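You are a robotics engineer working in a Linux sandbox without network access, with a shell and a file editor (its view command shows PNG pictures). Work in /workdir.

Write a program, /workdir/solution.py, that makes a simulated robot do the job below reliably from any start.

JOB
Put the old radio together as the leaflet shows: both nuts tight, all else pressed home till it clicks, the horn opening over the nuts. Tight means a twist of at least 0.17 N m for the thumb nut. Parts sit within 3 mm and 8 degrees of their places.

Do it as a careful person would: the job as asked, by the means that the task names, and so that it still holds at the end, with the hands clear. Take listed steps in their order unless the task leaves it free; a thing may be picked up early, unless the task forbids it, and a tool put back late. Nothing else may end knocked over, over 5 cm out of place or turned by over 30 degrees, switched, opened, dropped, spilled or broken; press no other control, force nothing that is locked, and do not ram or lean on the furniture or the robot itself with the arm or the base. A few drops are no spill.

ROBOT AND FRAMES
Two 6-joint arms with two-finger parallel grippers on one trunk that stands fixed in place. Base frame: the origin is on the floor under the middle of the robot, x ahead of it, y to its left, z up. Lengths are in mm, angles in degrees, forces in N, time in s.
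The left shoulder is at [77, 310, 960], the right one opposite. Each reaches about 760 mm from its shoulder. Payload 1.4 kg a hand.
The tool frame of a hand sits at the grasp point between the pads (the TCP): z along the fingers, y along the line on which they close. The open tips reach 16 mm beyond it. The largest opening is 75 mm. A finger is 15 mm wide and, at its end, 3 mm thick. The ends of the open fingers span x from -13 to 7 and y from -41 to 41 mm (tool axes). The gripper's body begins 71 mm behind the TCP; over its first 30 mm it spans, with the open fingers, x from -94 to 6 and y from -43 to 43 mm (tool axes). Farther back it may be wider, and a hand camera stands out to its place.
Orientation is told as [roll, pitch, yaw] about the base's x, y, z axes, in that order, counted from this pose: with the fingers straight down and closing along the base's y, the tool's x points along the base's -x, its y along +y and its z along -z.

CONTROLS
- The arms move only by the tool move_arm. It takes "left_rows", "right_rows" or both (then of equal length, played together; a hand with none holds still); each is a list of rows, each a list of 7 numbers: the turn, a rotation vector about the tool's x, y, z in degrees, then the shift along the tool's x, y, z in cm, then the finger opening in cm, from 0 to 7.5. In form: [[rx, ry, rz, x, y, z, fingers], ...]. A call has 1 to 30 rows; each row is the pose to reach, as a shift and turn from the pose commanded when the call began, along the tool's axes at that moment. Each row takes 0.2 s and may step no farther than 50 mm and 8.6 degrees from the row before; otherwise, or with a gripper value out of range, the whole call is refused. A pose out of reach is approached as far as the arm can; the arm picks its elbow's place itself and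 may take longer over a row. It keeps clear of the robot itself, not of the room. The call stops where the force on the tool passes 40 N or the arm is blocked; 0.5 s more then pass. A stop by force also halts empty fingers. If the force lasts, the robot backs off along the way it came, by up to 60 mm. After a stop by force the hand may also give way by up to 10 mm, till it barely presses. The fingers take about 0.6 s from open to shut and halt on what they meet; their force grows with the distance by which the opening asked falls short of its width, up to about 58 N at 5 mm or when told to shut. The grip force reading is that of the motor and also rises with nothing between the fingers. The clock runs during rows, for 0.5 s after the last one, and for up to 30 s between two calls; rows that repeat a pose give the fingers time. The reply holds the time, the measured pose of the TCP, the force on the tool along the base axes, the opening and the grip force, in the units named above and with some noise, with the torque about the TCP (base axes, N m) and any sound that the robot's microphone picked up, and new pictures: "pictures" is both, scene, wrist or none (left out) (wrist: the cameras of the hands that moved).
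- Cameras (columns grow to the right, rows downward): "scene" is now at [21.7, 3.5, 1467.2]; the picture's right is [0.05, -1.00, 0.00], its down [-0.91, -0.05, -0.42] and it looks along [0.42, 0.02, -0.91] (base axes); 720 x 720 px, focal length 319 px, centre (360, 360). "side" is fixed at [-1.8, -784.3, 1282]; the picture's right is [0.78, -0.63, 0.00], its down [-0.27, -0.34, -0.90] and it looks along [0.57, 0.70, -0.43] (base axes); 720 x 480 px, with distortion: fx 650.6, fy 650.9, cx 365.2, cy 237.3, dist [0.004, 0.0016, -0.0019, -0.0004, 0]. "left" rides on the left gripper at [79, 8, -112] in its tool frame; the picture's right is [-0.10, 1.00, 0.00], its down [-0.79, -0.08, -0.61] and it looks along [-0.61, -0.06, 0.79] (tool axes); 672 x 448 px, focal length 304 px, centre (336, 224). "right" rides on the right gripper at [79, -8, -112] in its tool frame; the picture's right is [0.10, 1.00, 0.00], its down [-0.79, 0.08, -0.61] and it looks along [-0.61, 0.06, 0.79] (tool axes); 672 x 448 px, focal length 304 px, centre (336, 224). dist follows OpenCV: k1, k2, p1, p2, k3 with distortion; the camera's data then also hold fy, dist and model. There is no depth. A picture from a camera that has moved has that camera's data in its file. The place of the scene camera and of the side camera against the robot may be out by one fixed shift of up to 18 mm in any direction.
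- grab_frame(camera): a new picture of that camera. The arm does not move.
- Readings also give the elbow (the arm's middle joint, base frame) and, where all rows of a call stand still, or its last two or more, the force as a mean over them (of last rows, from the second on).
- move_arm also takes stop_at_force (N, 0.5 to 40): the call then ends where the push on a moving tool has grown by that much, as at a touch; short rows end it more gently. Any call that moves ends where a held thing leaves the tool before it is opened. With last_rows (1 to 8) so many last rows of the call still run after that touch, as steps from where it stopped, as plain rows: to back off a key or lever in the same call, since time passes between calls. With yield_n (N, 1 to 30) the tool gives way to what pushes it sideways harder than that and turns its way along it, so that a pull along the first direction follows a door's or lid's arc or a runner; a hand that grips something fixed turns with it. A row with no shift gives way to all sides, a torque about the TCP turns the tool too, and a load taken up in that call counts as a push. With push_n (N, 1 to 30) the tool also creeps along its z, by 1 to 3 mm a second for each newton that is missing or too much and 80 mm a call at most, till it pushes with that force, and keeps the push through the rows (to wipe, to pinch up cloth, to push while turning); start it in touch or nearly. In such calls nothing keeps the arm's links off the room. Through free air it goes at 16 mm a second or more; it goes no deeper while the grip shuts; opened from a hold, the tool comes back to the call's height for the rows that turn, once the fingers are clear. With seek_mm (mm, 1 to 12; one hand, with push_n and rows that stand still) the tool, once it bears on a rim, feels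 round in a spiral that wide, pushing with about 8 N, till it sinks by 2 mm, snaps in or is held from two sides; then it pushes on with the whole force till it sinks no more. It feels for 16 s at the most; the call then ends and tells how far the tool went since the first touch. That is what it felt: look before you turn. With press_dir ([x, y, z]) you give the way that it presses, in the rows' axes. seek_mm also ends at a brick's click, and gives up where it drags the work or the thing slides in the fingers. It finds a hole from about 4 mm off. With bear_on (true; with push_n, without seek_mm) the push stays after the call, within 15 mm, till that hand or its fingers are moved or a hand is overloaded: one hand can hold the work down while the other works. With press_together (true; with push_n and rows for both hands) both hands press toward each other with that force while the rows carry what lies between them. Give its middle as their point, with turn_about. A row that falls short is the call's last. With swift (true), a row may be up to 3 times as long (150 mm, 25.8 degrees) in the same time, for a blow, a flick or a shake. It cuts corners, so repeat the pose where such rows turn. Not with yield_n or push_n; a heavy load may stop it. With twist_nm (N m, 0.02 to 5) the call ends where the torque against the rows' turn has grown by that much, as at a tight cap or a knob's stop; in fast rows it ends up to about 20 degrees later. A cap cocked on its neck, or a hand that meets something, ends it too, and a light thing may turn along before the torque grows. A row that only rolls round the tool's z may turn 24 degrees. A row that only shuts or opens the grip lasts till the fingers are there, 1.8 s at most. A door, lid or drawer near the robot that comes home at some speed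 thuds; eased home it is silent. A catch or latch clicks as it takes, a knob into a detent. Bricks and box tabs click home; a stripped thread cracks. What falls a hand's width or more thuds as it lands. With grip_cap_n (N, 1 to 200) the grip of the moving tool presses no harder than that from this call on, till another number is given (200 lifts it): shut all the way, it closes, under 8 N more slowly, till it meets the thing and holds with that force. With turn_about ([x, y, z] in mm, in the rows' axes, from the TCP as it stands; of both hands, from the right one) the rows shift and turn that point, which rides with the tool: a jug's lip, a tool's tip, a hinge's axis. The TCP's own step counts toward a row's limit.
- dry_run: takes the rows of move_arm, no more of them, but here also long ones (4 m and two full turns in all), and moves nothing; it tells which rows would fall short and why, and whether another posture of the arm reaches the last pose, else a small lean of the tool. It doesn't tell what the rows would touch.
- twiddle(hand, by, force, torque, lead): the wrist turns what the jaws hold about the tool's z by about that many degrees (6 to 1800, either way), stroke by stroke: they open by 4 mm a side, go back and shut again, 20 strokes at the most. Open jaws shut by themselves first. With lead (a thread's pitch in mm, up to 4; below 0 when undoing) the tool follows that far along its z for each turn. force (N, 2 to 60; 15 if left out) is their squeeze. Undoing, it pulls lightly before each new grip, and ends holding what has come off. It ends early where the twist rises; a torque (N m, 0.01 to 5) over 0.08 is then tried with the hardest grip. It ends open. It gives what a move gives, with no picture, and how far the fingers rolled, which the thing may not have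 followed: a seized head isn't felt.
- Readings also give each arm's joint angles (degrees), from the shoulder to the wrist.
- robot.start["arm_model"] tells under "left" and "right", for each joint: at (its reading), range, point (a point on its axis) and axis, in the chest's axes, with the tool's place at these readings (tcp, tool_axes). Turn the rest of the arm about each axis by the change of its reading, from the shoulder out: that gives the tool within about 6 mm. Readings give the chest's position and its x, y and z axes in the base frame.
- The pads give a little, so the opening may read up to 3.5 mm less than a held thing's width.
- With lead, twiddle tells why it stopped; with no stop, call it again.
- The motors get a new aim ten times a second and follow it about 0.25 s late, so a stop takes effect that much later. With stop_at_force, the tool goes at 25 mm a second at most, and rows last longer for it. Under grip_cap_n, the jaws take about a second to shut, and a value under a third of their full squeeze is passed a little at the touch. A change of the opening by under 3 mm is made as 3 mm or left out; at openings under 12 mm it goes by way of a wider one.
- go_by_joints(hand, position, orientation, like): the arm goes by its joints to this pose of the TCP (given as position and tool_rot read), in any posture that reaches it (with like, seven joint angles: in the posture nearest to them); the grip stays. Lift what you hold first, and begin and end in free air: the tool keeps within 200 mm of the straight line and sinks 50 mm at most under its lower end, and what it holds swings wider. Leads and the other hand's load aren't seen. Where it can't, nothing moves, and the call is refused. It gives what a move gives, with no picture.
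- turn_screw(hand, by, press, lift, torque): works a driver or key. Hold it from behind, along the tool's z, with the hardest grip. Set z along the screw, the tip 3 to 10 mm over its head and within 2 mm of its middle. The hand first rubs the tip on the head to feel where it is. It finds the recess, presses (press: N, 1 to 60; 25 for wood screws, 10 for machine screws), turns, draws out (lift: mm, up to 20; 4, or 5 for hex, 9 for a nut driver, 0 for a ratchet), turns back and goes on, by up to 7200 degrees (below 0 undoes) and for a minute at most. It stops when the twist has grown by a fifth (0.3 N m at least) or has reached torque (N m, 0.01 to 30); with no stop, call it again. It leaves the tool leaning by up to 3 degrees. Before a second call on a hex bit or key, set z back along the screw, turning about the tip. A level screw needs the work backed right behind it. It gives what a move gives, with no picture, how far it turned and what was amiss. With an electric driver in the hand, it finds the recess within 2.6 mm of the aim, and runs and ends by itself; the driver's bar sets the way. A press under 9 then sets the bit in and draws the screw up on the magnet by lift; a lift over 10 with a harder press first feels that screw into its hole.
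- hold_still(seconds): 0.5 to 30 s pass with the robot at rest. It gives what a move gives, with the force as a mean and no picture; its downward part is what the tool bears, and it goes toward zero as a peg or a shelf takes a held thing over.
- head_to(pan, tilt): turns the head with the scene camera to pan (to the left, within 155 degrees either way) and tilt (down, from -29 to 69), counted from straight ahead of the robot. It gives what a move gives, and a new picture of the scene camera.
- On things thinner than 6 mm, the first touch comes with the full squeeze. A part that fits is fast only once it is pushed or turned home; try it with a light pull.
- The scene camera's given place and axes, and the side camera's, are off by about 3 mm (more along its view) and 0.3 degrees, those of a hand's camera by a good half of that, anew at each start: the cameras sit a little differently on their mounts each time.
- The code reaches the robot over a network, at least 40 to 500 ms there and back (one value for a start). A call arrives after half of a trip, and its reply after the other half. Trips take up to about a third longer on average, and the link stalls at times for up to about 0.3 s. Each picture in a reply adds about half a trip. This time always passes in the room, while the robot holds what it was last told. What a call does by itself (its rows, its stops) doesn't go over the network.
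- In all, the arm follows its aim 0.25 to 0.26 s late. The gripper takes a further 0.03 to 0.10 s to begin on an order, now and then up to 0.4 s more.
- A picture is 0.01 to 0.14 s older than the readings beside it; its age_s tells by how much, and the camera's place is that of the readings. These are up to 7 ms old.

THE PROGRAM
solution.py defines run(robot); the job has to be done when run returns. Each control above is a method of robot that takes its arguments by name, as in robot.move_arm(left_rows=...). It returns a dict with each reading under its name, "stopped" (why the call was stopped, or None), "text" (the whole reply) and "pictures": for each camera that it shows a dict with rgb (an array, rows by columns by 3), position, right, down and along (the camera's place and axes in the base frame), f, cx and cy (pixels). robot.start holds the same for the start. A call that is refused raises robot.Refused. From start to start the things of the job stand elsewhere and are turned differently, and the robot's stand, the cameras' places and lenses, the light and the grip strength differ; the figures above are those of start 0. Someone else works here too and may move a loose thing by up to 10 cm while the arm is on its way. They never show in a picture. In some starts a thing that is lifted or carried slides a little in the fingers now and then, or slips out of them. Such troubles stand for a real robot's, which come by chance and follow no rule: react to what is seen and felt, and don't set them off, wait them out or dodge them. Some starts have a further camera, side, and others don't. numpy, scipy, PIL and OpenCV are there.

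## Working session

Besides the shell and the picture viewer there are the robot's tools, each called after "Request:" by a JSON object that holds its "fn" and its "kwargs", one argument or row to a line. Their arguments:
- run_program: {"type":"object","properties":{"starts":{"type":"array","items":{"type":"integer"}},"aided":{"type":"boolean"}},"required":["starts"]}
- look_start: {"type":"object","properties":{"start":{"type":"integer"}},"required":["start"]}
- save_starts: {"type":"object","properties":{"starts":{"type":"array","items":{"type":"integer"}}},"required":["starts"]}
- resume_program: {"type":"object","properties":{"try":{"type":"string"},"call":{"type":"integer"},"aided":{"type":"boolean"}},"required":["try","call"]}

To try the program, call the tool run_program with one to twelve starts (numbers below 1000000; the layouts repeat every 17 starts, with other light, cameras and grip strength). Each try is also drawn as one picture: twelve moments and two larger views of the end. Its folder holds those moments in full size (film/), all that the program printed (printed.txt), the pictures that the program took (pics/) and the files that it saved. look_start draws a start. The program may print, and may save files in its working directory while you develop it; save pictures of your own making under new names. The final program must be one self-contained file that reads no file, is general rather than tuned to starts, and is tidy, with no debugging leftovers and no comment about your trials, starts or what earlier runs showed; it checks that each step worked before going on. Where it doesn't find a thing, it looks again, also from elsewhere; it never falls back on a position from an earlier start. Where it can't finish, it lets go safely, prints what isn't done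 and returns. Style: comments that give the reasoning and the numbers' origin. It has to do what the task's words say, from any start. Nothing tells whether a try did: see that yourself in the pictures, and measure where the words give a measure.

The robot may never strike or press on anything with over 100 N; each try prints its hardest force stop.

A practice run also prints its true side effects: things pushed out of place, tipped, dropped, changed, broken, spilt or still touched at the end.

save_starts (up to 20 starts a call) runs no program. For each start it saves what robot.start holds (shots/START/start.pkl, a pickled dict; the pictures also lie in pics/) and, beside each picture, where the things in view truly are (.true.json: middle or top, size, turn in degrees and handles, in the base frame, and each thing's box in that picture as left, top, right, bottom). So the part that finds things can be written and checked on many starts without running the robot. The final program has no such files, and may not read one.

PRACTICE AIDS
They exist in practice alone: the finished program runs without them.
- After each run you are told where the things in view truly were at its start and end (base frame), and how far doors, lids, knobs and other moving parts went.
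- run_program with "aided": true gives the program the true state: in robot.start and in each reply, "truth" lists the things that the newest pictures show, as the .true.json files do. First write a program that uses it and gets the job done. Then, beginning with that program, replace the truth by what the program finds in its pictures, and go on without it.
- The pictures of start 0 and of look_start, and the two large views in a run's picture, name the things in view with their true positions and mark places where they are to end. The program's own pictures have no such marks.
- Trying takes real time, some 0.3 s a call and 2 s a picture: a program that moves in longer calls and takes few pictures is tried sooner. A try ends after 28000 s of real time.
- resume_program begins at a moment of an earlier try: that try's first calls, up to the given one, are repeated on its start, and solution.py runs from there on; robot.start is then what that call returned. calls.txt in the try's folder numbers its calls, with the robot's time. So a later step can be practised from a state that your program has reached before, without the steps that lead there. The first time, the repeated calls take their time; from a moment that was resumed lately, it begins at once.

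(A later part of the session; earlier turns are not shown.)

View /workdir/v/a.png

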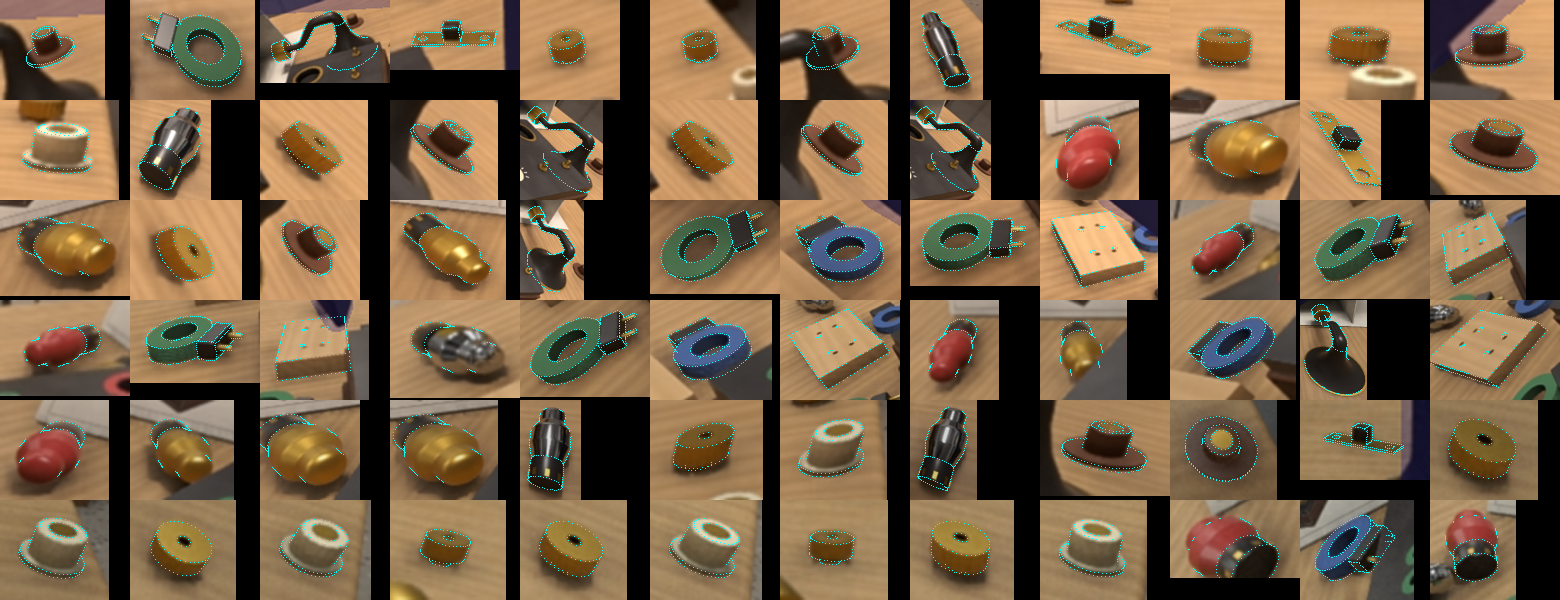

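```bash
cd /workdir; ls; ls dev src runs; cat src/a_geometry.py src/b_models.py
```

```text
dev
pics
runs
shots
solution.py
src
start0
v
dev:
base.py
benches.pkl
cab.pkl
cab2.pkl
cabfit.py
colours.pkl
ex2.py
ex_common.py
kin0.py
kinfit.py
kinfit2.py
kinfit3.py
lib.py
mont.py
partviews.py
pv.pkl
pvshow.py
shapefit.py
t1.py
t2.py
t3.py
t4.py
t5.py
t6.py
t7.py
tools.py

runs:
002_start16
003_start16
004_start10
004_start13
004_start15
005_start10
006_start17
006_start18
006_start19
006_start20
006_start21
006_start22
006_start23
006_start24
006_start25
007_start25
007_start26
007_start28
007_start29
007_start31
007_start33

src:
a_geometry.py
b_models.py
c_vision.py
d_arm.py
e_bench.py
import itertools

import cv2
import numpy as np
from numpy.lib.stride_tricks import sliding_window_view
from scipy import ndimage
from scipy.optimize import least_squares
from scipy.spatial import ConvexHull
from scipy.spatial.transform import Rotation

# ---------------------------------------------------------------------------------------------
# Poses. All are 4 x 4 matrices (or stacks of them), in mm and degrees.
# ---------------------------------------------------------------------------------------------

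X, Y, Z = np.eye(3)


def unit(v):
    return v / (np.linalg.norm(v, axis=-1, keepdims=True) + 1e-12)


def pose(rot=None, at=(0, 0, 0)):
    rot, at = np.eye(3) if rot is None else np.asarray(rot), np.asarray(at, float)
    T = np.zeros(np.broadcast_shapes(rot.shape[:-2], at.shape[:-1]) + (4, 4))
    T[..., :3, :3], T[..., :3, 3], T[..., 3, 3] = rot, at, 1
    return T


def shift(v):
    return pose(at=v)


def turn(axis, degrees=1.0, about=(0, 0, 0)):
    """A turn by the rotation vector axis * degrees that leaves the point `about` in place."""
    vector = np.radians(np.asarray(degrees, float)[..., None] * axis)
    rot = Rotation.from_rotvec(vector.reshape(-1, 3)).as_matrix().reshape(vector.shape + (3,))
    return pose(rot, about - rot @ np.asarray(about, float))


def turn_of(T):
    rot = T[..., :3, :3]
    vector = Rotation.from_matrix(rot.reshape(-1, 3, 3)).as_rotvec(degrees=True)
    return vector.reshape(rot.shape[:-1])


def inv(T):
    back = np.swapaxes(T[..., :3, :3], -1, -2)
    return pose(back, -(back @ T[..., :3, 3:])[..., 0])


def carry(T, points):
    """Points (n x 3, or one point) given in the frame T, in T's parent frame."""
    points = np.asarray(points, float)
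    if points.ndim == 1:
        return T[..., :3, :3] @ points + T[..., :3, 3]
    return points @ np.swapaxes(T[..., :3, :3], -1, -2) + T[..., None, :3, 3]


def swing(a, b, about=(0, 0, 0)):
    """The shortest turn that takes direction a to direction b."""
    axis = np.cross(a, b)
    return turn(unit(axis), np.degrees(np.arctan2(np.linalg.norm(axis), a @ b)), about)


def angle(a, b):
    return np.degrees(np.arccos(np.clip((unit(a) * unit(b)).sum(-1), -1, 1)))


def line(A, B, step=8.0, turn_step=4.0):
    """Poses on the straight way from A (left out) to B."""
    way, vector = B[:3, 3] - A[:3, 3], turn_of(B @ inv(A))
    n = int(np.ceil(max(np.linalg.norm(way) / step, np.linalg.norm(vector) / turn_step, 1e-6)))
    share = np.arange(1, n + 1) / n
    return pose(turn(vector, share)[:, :3, :3] @ A[:3, :3], A[:3, 3] + share[:, None] * way)


def grid(*axes):
    return np.array(list(itertools.product(*axes)), float)


def spaced(low, high, step):
    return np.linspace(low, high, int(np.ceil((high - low) / step)) + 1)


# ---------------------------------------------------------------------------------------------
# Shapes. One description of a thing serves to find it in pictures and to keep clear of it.
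# ---------------------------------------------------------------------------------------------

WOOD, BRASS, BLACK, CHROME, RED, GREEN, BLUE, BROWN, CREAM, WHITE, PANEL, PINE = range(12)


class Shape:
    """A union of lathed solids, blocks and pipes.

    skin:    surface points with their colours.
    hoops:   circles on curved faces (centre, axis, radius, radial and axial part of the
             normal), from which the outline for any viewpoint follows.
    creases: points on sharp or painted edges (point, tangent, the normals on either side).
    """

    def __init__(self, fine=1.0):
        self.fine = fine
        self.skin, self.hoops, self.creases, self.solids = [], [], [], []

    def _circle(self, T, r, z, step):
        a = np.linspace(0, 2 * np.pi, max(8, int(2 * np.pi * r / step)), endpoint=False)
        out = np.c_[np.cos(a), np.sin(a), 0 * a] @ T[:3, :3].T
        return T[:3, 3] + z * T[:3, 2] + r * out, out

    def _paint(self, points, colour):
        self.skin.append(np.c_[points, np.full(len(points), colour)])

    def circle(self, T, r, z, one=(0, 1), other=(0, 1)):
        points, out = self._circle(T, r, z, 2 * self.fine)
        normals = [n[0] * out + n[1] * T[:3, 2] for n in (one, other)]
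        self.creases.append(np.hstack([points, np.cross(T[:3, 2], out), *normals]))
        return self

    def ring(self, centre, inner, outer, colour):
        """A ring painted on a level face."""
        for skin in self.skin:
            r = np.linalg.norm(skin[:, :3] - centre, axis=1)
            skin[(inner <= r) & (r <= outer), 3] = colour
        for r in (inner, outer):
            if r:
                self.circle(shift(centre), r, 0)
        return self

    def lathe(self, profile, T=pose()):
        """profile: (radius, height, colour of the face that begins there), anticlockwise."""
        corners = np.array([p[:2] for p in profile], float)
        sides = np.roll(corners, -1, 0) - corners
        normals = unit(np.c_[sides[:, 1], -sides[:, 0]])
        for i, (corner, side, normal) in enumerate(zip(corners, sides, normals)):
            if corner[0] == 0 and side[0] == 0:
                continue
            n = int(np.ceil(np.linalg.norm(side) / self.fine))
            for k, (r, z) in enumerate(corner + (np.arange(n)[:, None] + 0.5) / n * side):
                self._paint(self._circle(T, r, z, self.fine)[0], profile[i][2])
                if normal[0] > 0.05 and k % 2 == 0:
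                    self.hoops.append([np.r_[T[:3, 3] + z * T[:3, 2], T[:3, 2], r, normal]])
            before = normals[i - 1]
            sharp = before[0] * normal[1] - before[1] * normal[0] > 0.8
            if corner[0] > 0 and (sharp or profile[i][2] != profile[i - 1][2]):
                self.circle(T, *corner, before, normal)

        def distance(points):
            p = carry(inv(T), points)
            p = np.c_[np.hypot(p[:, 0], p[:, 1]), p[:, 2]]
            near, inside = np.full(len(p), np.inf), np.zeros(len(p), bool)
            for corner, side in zip(corners, sides):
                if corner[0] == 0 and side[0] == 0:
                    continue
                d = p - corner
                along = np.clip(d @ side / (side @ side), 0, 1)
                near = np.minimum(near, np.hypot(*(d - along[:, None] * side).T))
                if side[1]:
                    share = d[:, 1] / side[1]
                    level = (d[:, 1] >= 0) != (d[:, 1] >= side[1])
                    inside ^= level & (d[:, 0] < share * side[0])
            return np.where(inside, -near, near)

        self.solids.append(distance)
        return self

    def block(self, low, high, colour, rounded=0.0, edged=True):
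        low, high = np.array(low, float), np.array(high, float)
        for k, side in itertools.product(range(3), (low, high)):
            self._paint(grid(*[[side[i]] if i == k else spaced(low[i], high[i], self.fine)
                               for i in range(3)]), colour)
        low, high = low + rounded, high - rounded
        for k, a, b in itertools.product(range(3), (-1, 1), (-1, 1)):
            tangent, one, other = np.roll(np.eye(3), -k, 0) * [[1], [a], [b]]
            half = (high - low) / 2
            points = (low + high) / 2 + (one + other) * half
            points = points + spaced(-half[k], half[k], 2 * self.fine)[:, None] * tangent
            store, rest = ((self.hoops, [tangent, (rounded, 1, 0)]) if rounded
                           else (self.creases, [tangent, one, other]))
            if edged:
                store.append(np.c_[points, np.tile(np.ravel(rest), (len(points), 1))])

        def distance(points):
            d = np.maximum(low - points, points - high)
            return np.linalg.norm(np.maximum(d, 0), axis=1) + np.minimum(d.max(1), 0) - rounded

        self.solids.append(distance)
        return self

    def pipe(self, knots, colour):
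        """knots: (x, y, z, radius) along its middle line."""
        knots, balls = np.array(knots, float), []
        for a, b in zip(knots, knots[1:]):
            length, axis = np.linalg.norm(b[:3] - a[:3]), unit(b[:3] - a[:3])
            for k, along in enumerate(spaced(0, length, self.fine)):
                ball = a + (b - a) * along / length
                self._paint(self._circle(shift(ball[:3]) @ swing(Z, axis), ball[3], 0,
                                         self.fine)[0], colour)
                if k % 2 == 0:
                    balls.append(ball)
                    self.hoops.append([np.r_[ball[:3], axis, ball[3], 1, (a[3] - b[3]) / length]])

        def distance(points):
            near = np.full(len(points), np.inf)
            for ball in balls:
                near = np.minimum(near, np.linalg.norm(points - ball[:3], axis=1) - ball[3])
            return near

        self.solids.append(distance)
        return self

    def done(self):
        skin = np.vstack(self.skin)
        skin = skin[self.distance(skin[:, :3]) > -0.3]
        self.points, self.colours = skin[:, :3], skin[:, 3].astype(int)
        self.normals = unit(np.stack([self.distance(self.points + d) - self.distance(self.points - d)
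                                      for d in 0.2 * np.eye(3)], 1))
        self.hoops = np.vstack(self.hoops or [np.zeros((0, 9))])
        self.creases = np.vstack(self.creases or [np.zeros((0, 12))])
        self.low, self.high = self.points.min(0), self.points.max(0)
        self.middle = (self.low + self.high) / 2
        self.radius = np.linalg.norm(self.points - self.middle, axis=1).max()
        cells = np.floor(self.points / (6 * self.fine))
        self.sparse = self.points[np.unique(cells, axis=0, return_index=True)[1]]
        self.table = None
        return self

    def distance(self, points):
        return np.min([solid(points) for solid in self.solids], 0)

    def quick_distance(self, points):
        """The same from a table that reaches 24 mm round the shape; farther out a lower bound."""
        step, origin = 1.5 * self.fine, self.low - 24
        if self.table is None:
            axes = [np.arange(a, b + 24 + step, step) for a, b in zip(origin, self.high)]
            cells = np.stack(np.meshgrid(*axes, indexing="ij"), -1)
            self.table = self.distance(cells.reshape(-1, 3)).reshape(cells.shape[:3])
        index = (points - origin) / step
        inside = np.clip(index, 0, np.array(self.table.shape) - 1)
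        near = ndimage.map_coordinates(self.table, inside.T, order=1)
        beyond = np.linalg.norm(index - inside, axis=1) * step
        return np.where(beyond > 0, np.hypot(near, beyond), near)

    def edges(self, eye):
        """The edge points seen from `eye`, each with the normal of its plane through the eye."""
        centre, axis, (r, radial, axial) = self.hoops[:, :3], self.hoops[:, 3:6], self.hoops[:, 6:].T
        up = ((eye - centre) * axis).sum(1)
        level = eye - centre - up[:, None] * axis
        cos = (r - axial * up / radial) / (np.linalg.norm(level, axis=1) + 1e-9)
        some, sin = np.abs(cos) < 1, np.sqrt(np.clip(1 - cos ** 2, 0, 1))
        points, normals = [], []
        for side in (-1, 1):
            out = cos[:, None] * unit(level) + side * sin[:, None] * np.cross(axis, unit(level))
            points.append((centre + r[:, None] * out)[some])
            normals.append((radial[:, None] * out + axial[:, None] * axis)[some])
        point, tangent, one, other = np.split(self.creases, 4, 1)
        ray = unit(eye - point)
        facing = np.maximum((ray * one).sum(1), (ray * other).sum(1)) > 0.03
        points.append(point[facing])
        normals.append(np.cross(tangent, ray)[facing])
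        points, normals = np.vstack(points), np.vstack(normals)
        depths = np.r_[0, np.geomspace(1.5, 2 * self.radius, 12)]
        rays = points[:, None] + depths[:, None] * unit(eye - points)[:, None]
        seen = self.quick_distance(rays.reshape(-1, 3)).reshape(len(points), -1).min(1) > -0.45
        return points[seen], normals[seen]


# ---------------------------------------------------------------------------------------------
# The radio. Its sizes were measured in hand-camera pictures.
# The cabinet's frame lies in the middle of its panel: x toward the valves, y toward the coils.
# A part's frame lies at the end that goes in first, with z along the way that it comes out.
# ---------------------------------------------------------------------------------------------

PANEL_HEIGHT = 64
VALVE_SOCKETS = [(42, 135), (42, 75), (42, 15), (42, -45)]
HORN_SOCKET = (40, -122)
COIL_SOCKETS = [(-42, 140), (-42, 92)]
DIALS = [(-42, 35), (-42, -30)]
STUDS = [(-42, -89), (-42, -147)]


def cabinet_shape():
    shape = Shape(2).block((-80, -170, -12), (80, 170, 0), PANEL)
    shape.block((-89, -179, -PANEL_HEIGHT), (89, 179, -12), BROWN, edged=False)
    for at, colour in zip(VALVE_SOCKETS, (RED, WHITE, BRASS, WHITE)):
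        shape.ring((*at, 0), 13.6, 21.2, colour)
    shape.ring((*HORN_SOCKET, 0), 21, 26.2, BRASS)
    for ((x, y), colour), pin in itertools.product(zip(COIL_SOCKETS, (GREEN, BLUE)), (-9, 9)):
        shape.ring((x + pin, y, 0), 2.7, 7.6, colour)
    for at, radius, colour in zip(DIALS, (22.1, 14.2), (BROWN, CREAM)):
        shape.ring((*at, 0), 0, radius, colour)
    for at in DIALS + STUDS:
        shape.lathe([(0, 0, BRASS), (3, 0, BRASS), (3, 12, BRASS), (0, 13, BRASS)], shift((*at, 0)))
    for at in STUDS:
        shape.lathe([(0, 0, BRASS), (7, 0, BRASS), (7, 2, BRASS), (0, 2, BRASS)], shift((*at, 0)))
    return shape.done()


def holder_shape():
    """Its top is hardly lighter than the table, so its shaded sides and its holes must tell."""
    shape = Shape(2).block((-35, -60, 0), (35, 60, 20), PINE)
    for skin in shape.skin:
        skin[skin[:, 2] < 19, 3] = BROWN
    for x, y in grid((-12, 12), (-24, 24)):
        shape.ring((x, y, 20), 0, 3, BROWN)
    return shape.done()


def link_shape():
    shape = Shape().block((-38, -8.9, 0), (38, 8.9, 2), BRASS)
    shape.block((-7.9, -6.9, 2), (7.9, 6.9, 17.6), BLACK, rounded=1.5)
    return shape.ring((-29, 0, 2), 0, 4, BLACK).ring((29, 0, 2), 0, 4, BLACK).done()


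def nut_shape():
    return Shape().lathe([(0, 0, BRASS), (6, 0, BRASS), (6, 5, BRASS), (12.3, 5, BRASS),
                          (12.3, 17, BRASS), (3, 17, BLACK), (0, 17, BLACK)]).done()


def knob_shape(skirt, colour):
    return Shape().lathe([(0, 0, colour), (skirt, 0, colour), (skirt, 2.7, colour),
                          (12.4, 3.5, colour), (12.4, 20.3, colour), (11, 23, colour),
                          (7, 23, BRASS), (0, 23, BRASS)]).done()


def valve_shape(colour):
    bulb = [(12.3, 22.4), (16.5, 40), (16.5, 57.6), (10.8, 69.3), (10.8, 81.5), (7, 86.2), (0, 87)]
    return Shape().lathe([(0, 0, BLACK), (12.8, 0, BLACK), (12.8, 22.3, colour)]
                         + [(r, z, colour) for r, z in bulb]).done()


def coil_shape(colour):
    shape = Shape().block((-8, -16, 11.5), (8, 16, 27.4), BLACK, rounded=1.5)
    shape.lathe([(14, -7, colour), (25.5, -7, colour), (25.5, 7, colour), (14, 7, colour)],
                shift((0, 0, 51)) @ turn(Y, 90))
    for y in (-9, 9):
        shape.lathe([(0, 0, BRASS), (1.4, 0.6, BRASS), (2, 2, BRASS), (2, 12.5, BRASS),
                     (0, 12.5, BRASS)], shift((0, y, 0)))
    return shape.done()


def horn_shape():
    """The bell opens along x."""
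    shape = Shape(2).lathe([(0, 0, BRASS), (19.6, 0, BRASS), (19.6, 26.4, BRASS), (0, 26.4, BRASS)])
    shape.pipe([(0, 0, 26, 6.8), (0, 0, 58, 7.2), (-36, 0, 96, 8.7), (-36, 0, 141, 10.7),
                (-21, 0, 147, 11.4)], BLACK)
    bell = shift((0, 0, 147)) @ turn(Y, 90)
    shape.lathe([(0, -21, BLACK), (11.4, -21, BLACK), (15.3, 5, BLACK), (26.6, 25, BLACK),
                 (41.5, 40, BLACK), (55, 51, BLACK), (0, 51, BLACK)], bell)
    return shape.circle(bell, 55, 51.2, (1, 0), (0, 1)).done()


def pinches(width, middle, closing, in_tool=(0, 0, 4), cost=0.0):
    """The grips that close along `closing` on the part's point `middle`, from every side.

    That point comes to lie at `in_tool`. Each row: the tool's pose in the part, width, cost.
    """
    frame = shift(middle) @ swing(Y, unit(np.array(closing) + [1e-6, 0, 0]))
    tools = frame @ turn(Y, np.arange(0, 360, 10)) @ shift(-np.array(in_tool))
    return [(T, width, cost) for T in tools]


def around(axis, start, degrees):
    return [carry(turn(axis, d), start) for d in degrees]


class Kind:
    """A sort of part: its shape, how it may lie on the table and how it may be gripped.

    fold:  how many turns about its z leave it looking the same (24 stands for round).
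    downs: for each way that it may lie, roughly which of its directions points down.
    """

    def __init__(self, name, shape, colour, fold, downs, grips=()):
        self.name, self.shape, self.colour, self.round = name, shape, colour, fold == 24
        self.spins = turn(Z, np.arange(fold) * 360 / fold)
        faces = ConvexHull(shape.points).equations
        self.rests = []
        for down in downs:
            # It settles on the face of its hull that lies that way from its middle.
            depth = -(faces[:, :3] @ shape.middle + faces[:, 3])
            face = np.argmax(faces[:, :3] @ np.array(down, float) / depth)
            tilt = swing(unit(faces[face, :3] + [1e-6, 0, 0]), -Z)
            self.rests.append(shift(depth[face] * Z) @ tilt @ shift(-shape.middle))
        if grips:
            self.grips, self.widths, self.costs = map(np.array, zip(*grips))

    def lying(self, at, step, rests=None):
        """Its poses on the table at `at`, turned in steps of so many degrees."""
        poses = []
        for rest in self.rests if rests is None else rests:
            span = 360 / len(self.spins) if abs(rest[2, 2]) > 0.99 else 360
            poses += list(shift(at) @ turn(Z, np.arange(0, span, step)) @ rest)
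        return np.array(poses)


# Low parts are taken with the very tips, so that these stay 3 mm clear of what lies below.
TIPS = (2, 0, 9)


def valve_kind(name, colour):
    grips = (pinches(33, (0, 0, 49), Y) + pinches(21.6, (0, 0, 77), Y, TIPS, 1.5)
             + pinches(25.6, (0, 0, 11), Y, TIPS, 1.0))
    return Kind(name, valve_shape(colour), colour, 24, [(1, 0, -0.5), -Z], grips)


def knob_kind(name, skirt, colour):
    return Kind(name, knob_shape(skirt, colour), colour, 24, [-Z, Z, X],
                pinches(24.8, (0, 0, 14), Y, TIPS))


def coil_kind(name, colour):
    grips = pinches(16, (0, 0, 21), X, TIPS, 0.5) + pinches(14, (0, 0, 70), X, cost=0.5)
    for slant in (-40, -20, 0, 20, 40):
        grips += pinches(51, (0, 0, 51), carry(turn(X, slant), Y), (2, 0, 10), abs(slant) / 60)
    return Kind(name, coil_shape(colour), colour, 2, [X, Y], grips)


def horn_kind():
    grips = []
    for closing in around(Z, Y, range(0, 360, 15)):
        grips += pinches(14, (0, 0, 44), closing, (-2, 0, 2))
        grips += pinches(19.5, (-36, 0, 118), closing, (-4, 0, -2), 0.5)
    return Kind("horn", horn_shape(), BRASS, 1, [(1, 0, 0.4), (-0.03, 0, -1), Y, -Y], grips)


CABINET = cabinet_shape()
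HOLDER = Kind("coil holder", holder_shape(), BROWN, 2, [-Z])
LINK = Kind("link", link_shape(), BRASS, 2, [-Z, Y, (0.3, 0, 1)],
            pinches(13.8, (0, 0, 12.5), Y, TIPS) + pinches(15.8, (0, 0, 12.5), X, TIPS))
NUT = Kind("thumb nut", nut_shape(), BRASS, 24, [-Z, Z, (1, 0, 0.1)],
           pinches(24.6, (0, 0, 12), Y, TIPS))
BROWN_KNOB, CREAM_KNOB = knob_kind("brown knob", 24, BROWN), knob_kind("cream knob", 16, CREAM)
RED_VALVE, GOLD_VALVE = valve_kind("red valve", RED), valve_kind("gold valve", BRASS)
SILVER_VALVE = valve_kind("silver valve", CHROME)
GREEN_COIL, BLUE_COIL = coil_kind("green coil", GREEN), coil_kind("blue coil", BLUE)
HORN = horn_kind()
PARTS = [LINK, NUT, NUT, BROWN_KNOB, CREAM_KNOB, RED_VALVE, SILVER_VALVE, GOLD_VALVE, SILVER_VALVE,
         GREEN_COIL, BLUE_COIL, HORN]
```

```bash
cd /workdir; cat src/c_vision.py
```

```text
# ---------------------------------------------------------------------------------------------
# Seeing. A shape is first matched by its colours, then fitted by its edges.
# ---------------------------------------------------------------------------------------------

# log(red / green), log(green / blue) and log(brightness), each less the table's, so that a
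# camera's cast and the light drop out. Mean and spread of the pixels of each material.
PALETTE = [
    (WOOD, (0.00, 0.00, -0.02), (0.04, 0.06, 0.16)),
    (WOOD, (0.03, 0.05, -0.45), (0.05, 0.10, 0.22)),
    (BRASS, (0.00, 0.75, -0.15), (0.10, 0.25, 0.35)),
    (BRASS, (-0.15, 0.35, 0.25), (0.08, 0.20, 0.15)),
    (BLACK, (-0.20, -0.35, -1.15), (0.08, 0.14, 0.35)),
    (CHROME, (-0.22, -0.36, -0.45), (0.08, 0.12, 0.55)),
    (RED, (0.85, -0.30, -0.35), (0.22, 0.14, 0.25)),
    (GREEN, (-0.75, 0.00, -0.50), (0.20, 0.14, 0.30)),
    (BLUE, (-0.65, -0.85, -0.45), (0.15, 0.18, 0.30)),
    (BROWN, (0.15, -0.25, -0.60), (0.10, 0.12, 0.30)),
    (CREAM, (-0.20, -0.22, 0.15), (0.06, 0.09, 0.30)),
    (WHITE, (-0.25, -0.36, 0.35), (0.05, 0.07, 0.20)),
    (PANEL, (-0.18, -0.32, -0.90), (0.07, 0.10, 0.50)),
    (PINE, (-0.02, -0.02, 0.14), (0.03, 0.05, 0.07)),
]


class View:
    """A picture, the pose of its camera (x right, y down, z ahead) and which pixels count."""

    def __init__(self, picture, T=None):
        if T is None:
            axes = np.array([picture[k] for k in ("right", "down", "along")]).T
            T = pose(Rotation.from_matrix(axes).as_matrix(), picture["position"])
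        self.T, self.f = T, picture["f"]
        self.centre = np.array([picture["cx"], picture["cy"]]) - 0.5
        self.rgb = cv2.GaussianBlur(picture["rgb"].astype(np.float32), (0, 0), 0.6)
        self.free = np.ones(self.rgb.shape[:2], np.uint8)
        self.evidence = None

    @property
    def eye(self):
        return self.T[:3, 3]

    def project(self, points):
        p = carry(inv(self.T), points)
        return p[..., :2] / np.maximum(p[..., 2:], 20) * self.f + self.centre, p[..., 2]

    def ray(self, pixels):
        flat = (np.asarray(pixels) - self.centre) / self.f
        return unit(np.concatenate([flat, np.ones(flat.shape[:-1] + (1,))], -1) @ self.T[:3, :3].T)

    def on_level(self, pixels, z):
        ray = self.ray(pixels)
        return self.eye + ray * (z - self.eye[2]) / np.minimum(ray[..., 2:], -1e-3)

    def at(self, image, pixels):
        """The image's values at these pixels, zero outside of it."""
        u, v = np.round(pixels).astype(int).T
        inside = (u >= 0) & (v >= 0) & (u < image.shape[1]) & (v < image.shape[0])
        return (image[v * inside, u * inside].T * inside).T

    def hide_hull(self, points, margin):
        pixels, depth = self.project(points)
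        if depth.max() > 20:
            hull = cv2.convexHull(np.round(np.clip(pixels, -5000, 5000)).astype(np.int32))
            cv2.fillConvexPoly(self.free, hull, 0)
            cv2.polylines(self.free, [hull], True, 0, 2 * margin + 1)

    def hide(self, shape, points, margin=1.5, before=np.inf):
        """Leaves out what a thing's points cover, up to the depth `before`, with a margin in mm."""
        pixels, depth = self.project(points)
        some = (depth > 20) & (depth < before) & (self.at(self.free + 1, pixels) > 0)
        if some.any():
            covered = np.zeros_like(self.free)
            covered[tuple(np.round(pixels[some]).astype(int).T[::-1])] = 1
            scale = self.f / max(np.median(depth[some]), 60)
            size = 2 * int(round((margin + 0.5 * shape.fine) * scale)) + 1
            self.free[cv2.dilate(covered, np.ones((size, size))) > 0] = 0

    def read_colours(self, table_points, wood=None):
        """Weighs for each pixel and material how much better it fits than the picture's mix.

        Gives the table's colour as seen at `table_points`, or `wood` where too few of them show.
        """
        r, g, b = np.log(self.rgb + 8).transpose(2, 0, 1)
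        tone = np.dstack([r - g, g - b, np.log(self.rgb.mean(2) + 8)])
        pixels, depth = self.project(table_points)
        seen = self.at(tone, pixels[(depth > 20) & (self.at(self.free, pixels) > 0)])
        if len(seen) >= 60 or wood is None:
            # Shadows and most things are darker than the table.
            wood = np.median(seen[seen[:, 2] >= np.percentile(seen[:, 2], 35)], 0)
        self.tone = tone - wood
        fits = np.zeros((PINE + 1,) + self.free.shape, np.float32)
        for colour, mean, spread in PALETTE:
            off = (((self.tone - np.float32(mean)) / np.float32(spread)) ** 2).sum(2)
            # Student's t with five degrees of freedom forgives glints and mixed pixels.
            fit = (1 + off / 5) ** -4 / np.prod(spread)
            fits[colour] += fit / sum(entry[0] == colour for entry in PALETTE)
        fits += 0.05
        mix = np.maximum((fits / fits.sum(0))[:, ::4, ::4].mean((1, 2)), 0.04)
        self.evidence = np.log(0.15 + 0.85 * fits / np.tensordot(mix / mix.sum(), fits, 1))
        return wood

    def cover(self, shape, T, step):
        """The pixels, `step` apart, that the shape covers, and the material at each."""
        eye = carry(inv(T), self.eye)
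        facing = ((eye - shape.points) * shape.normals).sum(1) > 0
        pixels, depth = self.project(carry(T, shape.points[facing]))
        order = np.argsort(depth)
        cells = np.round(pixels[order] / step).astype(int)
        first = np.unique(cells @ [1, 100000], return_index=True)[1]
        return cells[first] * step, shape.colours[facing][order[first]]

    def match(self, shape, poses, reach, grain=None):
        """The best of the poses, each also slid in the picture by up to `reach` mm.

        Gives the pose, the slide in pixels, the sum of the evidence and the agreeing share.
        """
        middle = carry(poses[0], shape.middle)
        scale = self.f / max(self.project(middle)[1], 60)
        step = int(max(1, round(scale * (grain or shape.radius / 20))))
        n = int(np.ceil(reach * scale / step))
        covers = [self.cover(shape, T, step) for T in poses]
        pixels = np.vstack([c[0] for c in covers])
        size = np.array(self.free.shape[::-1])
        low = np.clip(pixels.min(0), -n * step, size) - n * step
        high = np.clip(pixels.max(0), 0, size + n * step) + n * step
        u, v = [np.arange(a, max(b, a + 2 * n * step) + 1, step) for a, b in zip(low, high)]
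        inside = np.outer((v >= 0) & (v < size[1]), (u >= 0) & (u < size[0]))
        rows, columns = np.ix_(np.clip(v, 0, size[1] - 1), np.clip(u, 0, size[0] - 1))
        evidence = self.evidence[:, rows, columns] * (self.free[rows, columns] * inside)
        windows = sliding_window_view(evidence, (2 * n + 1, 2 * n + 1), (1, 2))
        # Of equally good slides the shortest is wanted.
        slides = np.stack(np.meshgrid(*[np.arange(-n, n + 1)] * 2), -1)
        toll = 0.02 * np.linalg.norm(slides, axis=2)
        best = (poses[0], np.zeros(2), -np.inf, 0.0)
        for T, (pixels, colours) in zip(poses, covers):
            cells = (pixels - low) // step - n
            some = ((cells >= 0) & (cells < windows.shape[2:0:-1])).all(1)
            each = windows[colours[some], cells[some, 1], cells[some, 0]]
            sums = each.sum(0) - toll
            k = np.unravel_index(sums.argmax(), sums.shape)
            if sums[k] * step ** 2 > best[2]:
                each = each[:, k[0], k[1]]
                share = (each > 0).sum() / max((each != 0).sum(), 0.4 * len(pixels))
                best = (T, slides[k] * step, sums[k] * step ** 2, share)
        return best

    def slid(self, shape, T, slide, how):
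        """The pose moved by `slide` pixels: on its "level", "across" the view, or "swung"."""
        middle = carry(T, shape.middle)
        pixel = self.project(middle)[0]
        if how == "level":
            return shift(self.on_level(pixel + slide, middle[2]) - self.on_level(pixel, middle[2])) @ T
        swung = swing(self.ray(pixel), self.ray(pixel + slide), self.eye)
        return swung @ T if how == "swung" else shift(carry(swung, middle) - middle) @ T

    def fit(self, shape, T, frame, spread, widths=(1.5, 1.5, 1.0, 1.0, 0.8, 0.8)):
        """Moves the pose till the shape's edges lie on the picture's.

        spread: how unsure the pose is about (degrees) and along (mm) the axes of `frame`.
        widths: how far off, in pixels, an edge is sought in each round.
        Gives the pose, the share of the visible edge that was found, and the weight matrix that
        the picture lends to these six moves.
        """
        total, prior = np.zeros(6), 1 / np.array(spread, float) ** 2
        for width in widths:
            points, normals = shape.edges(carry(inv(T), self.eye))
            points, normals = carry(T, points), normals @ T[:3, :3].T
            pixels, depth = self.project(points)
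            seen = (depth > 40) & (self.at(self.free, pixels) > 0)
            if seen.sum() < 12:
                return T, 0.0, np.zeros((6, 6))
            points, normals, pixels, depth = points[seen], normals[seen], pixels[seen], depth[seen]
            across = (normals @ self.T[:3, :3])[:, :2]
            steps = np.arange(-3 * width - 0.5, 3 * width + 0.6, 0.5)
            probes = pixels[:, None] + steps[:, None] * unit(across)[:, None]
            rgb = cv2.remap(self.rgb, probes.astype(np.float32), None, cv2.INTER_LINEAR,
                            borderMode=cv2.BORDER_REPLICATE)
            change = rgb[:, 2:] - rgb[:, :-2]
            grey = change.mean(2, keepdims=True)
            # A change of hue counts double, as shading and glints hardly alter it.
            sharp = grey[..., 0] ** 2 + 4 * ((change - grey) ** 2).mean(2)
            sharp /= (rgb.mean((1, 2))[:, None] + 20) ** 2
            pull = (sharp / (sharp.max(1, keepdims=True) + 0.03 ** 2)) ** 2
            pull *= np.exp(-0.5 * (steps[1:-1] / width) ** 2)
            off, found = (pull @ steps[1:-1]) / (pull.sum(1) + 1e-9), pull.max(1)
            slopes = normals * (self.f / depth / np.linalg.norm(across, axis=1))[:, None]
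            slopes = slopes @ frame[:3, :3]
            slopes = np.c_[np.radians(np.cross(carry(inv(frame), points), slopes)), slopes]
            # Errors along an edge go together, so all points count as 40 of 0.3 px at most.
            weights = found * min(1, 40 / (found.sum() + 1e-9)) / 0.3 ** 2
            weight = slopes.T @ (slopes * weights[:, None])
            move = np.linalg.solve(weight + np.diag(prior), slopes.T @ (weights * off) - prior * total)
            total += move
            T = frame @ shift(move[3:]) @ turn(move[:3]) @ inv(frame) @ T
        return T, np.mean((found > 0.4) & (np.abs(off) < 0.7)), weight
```

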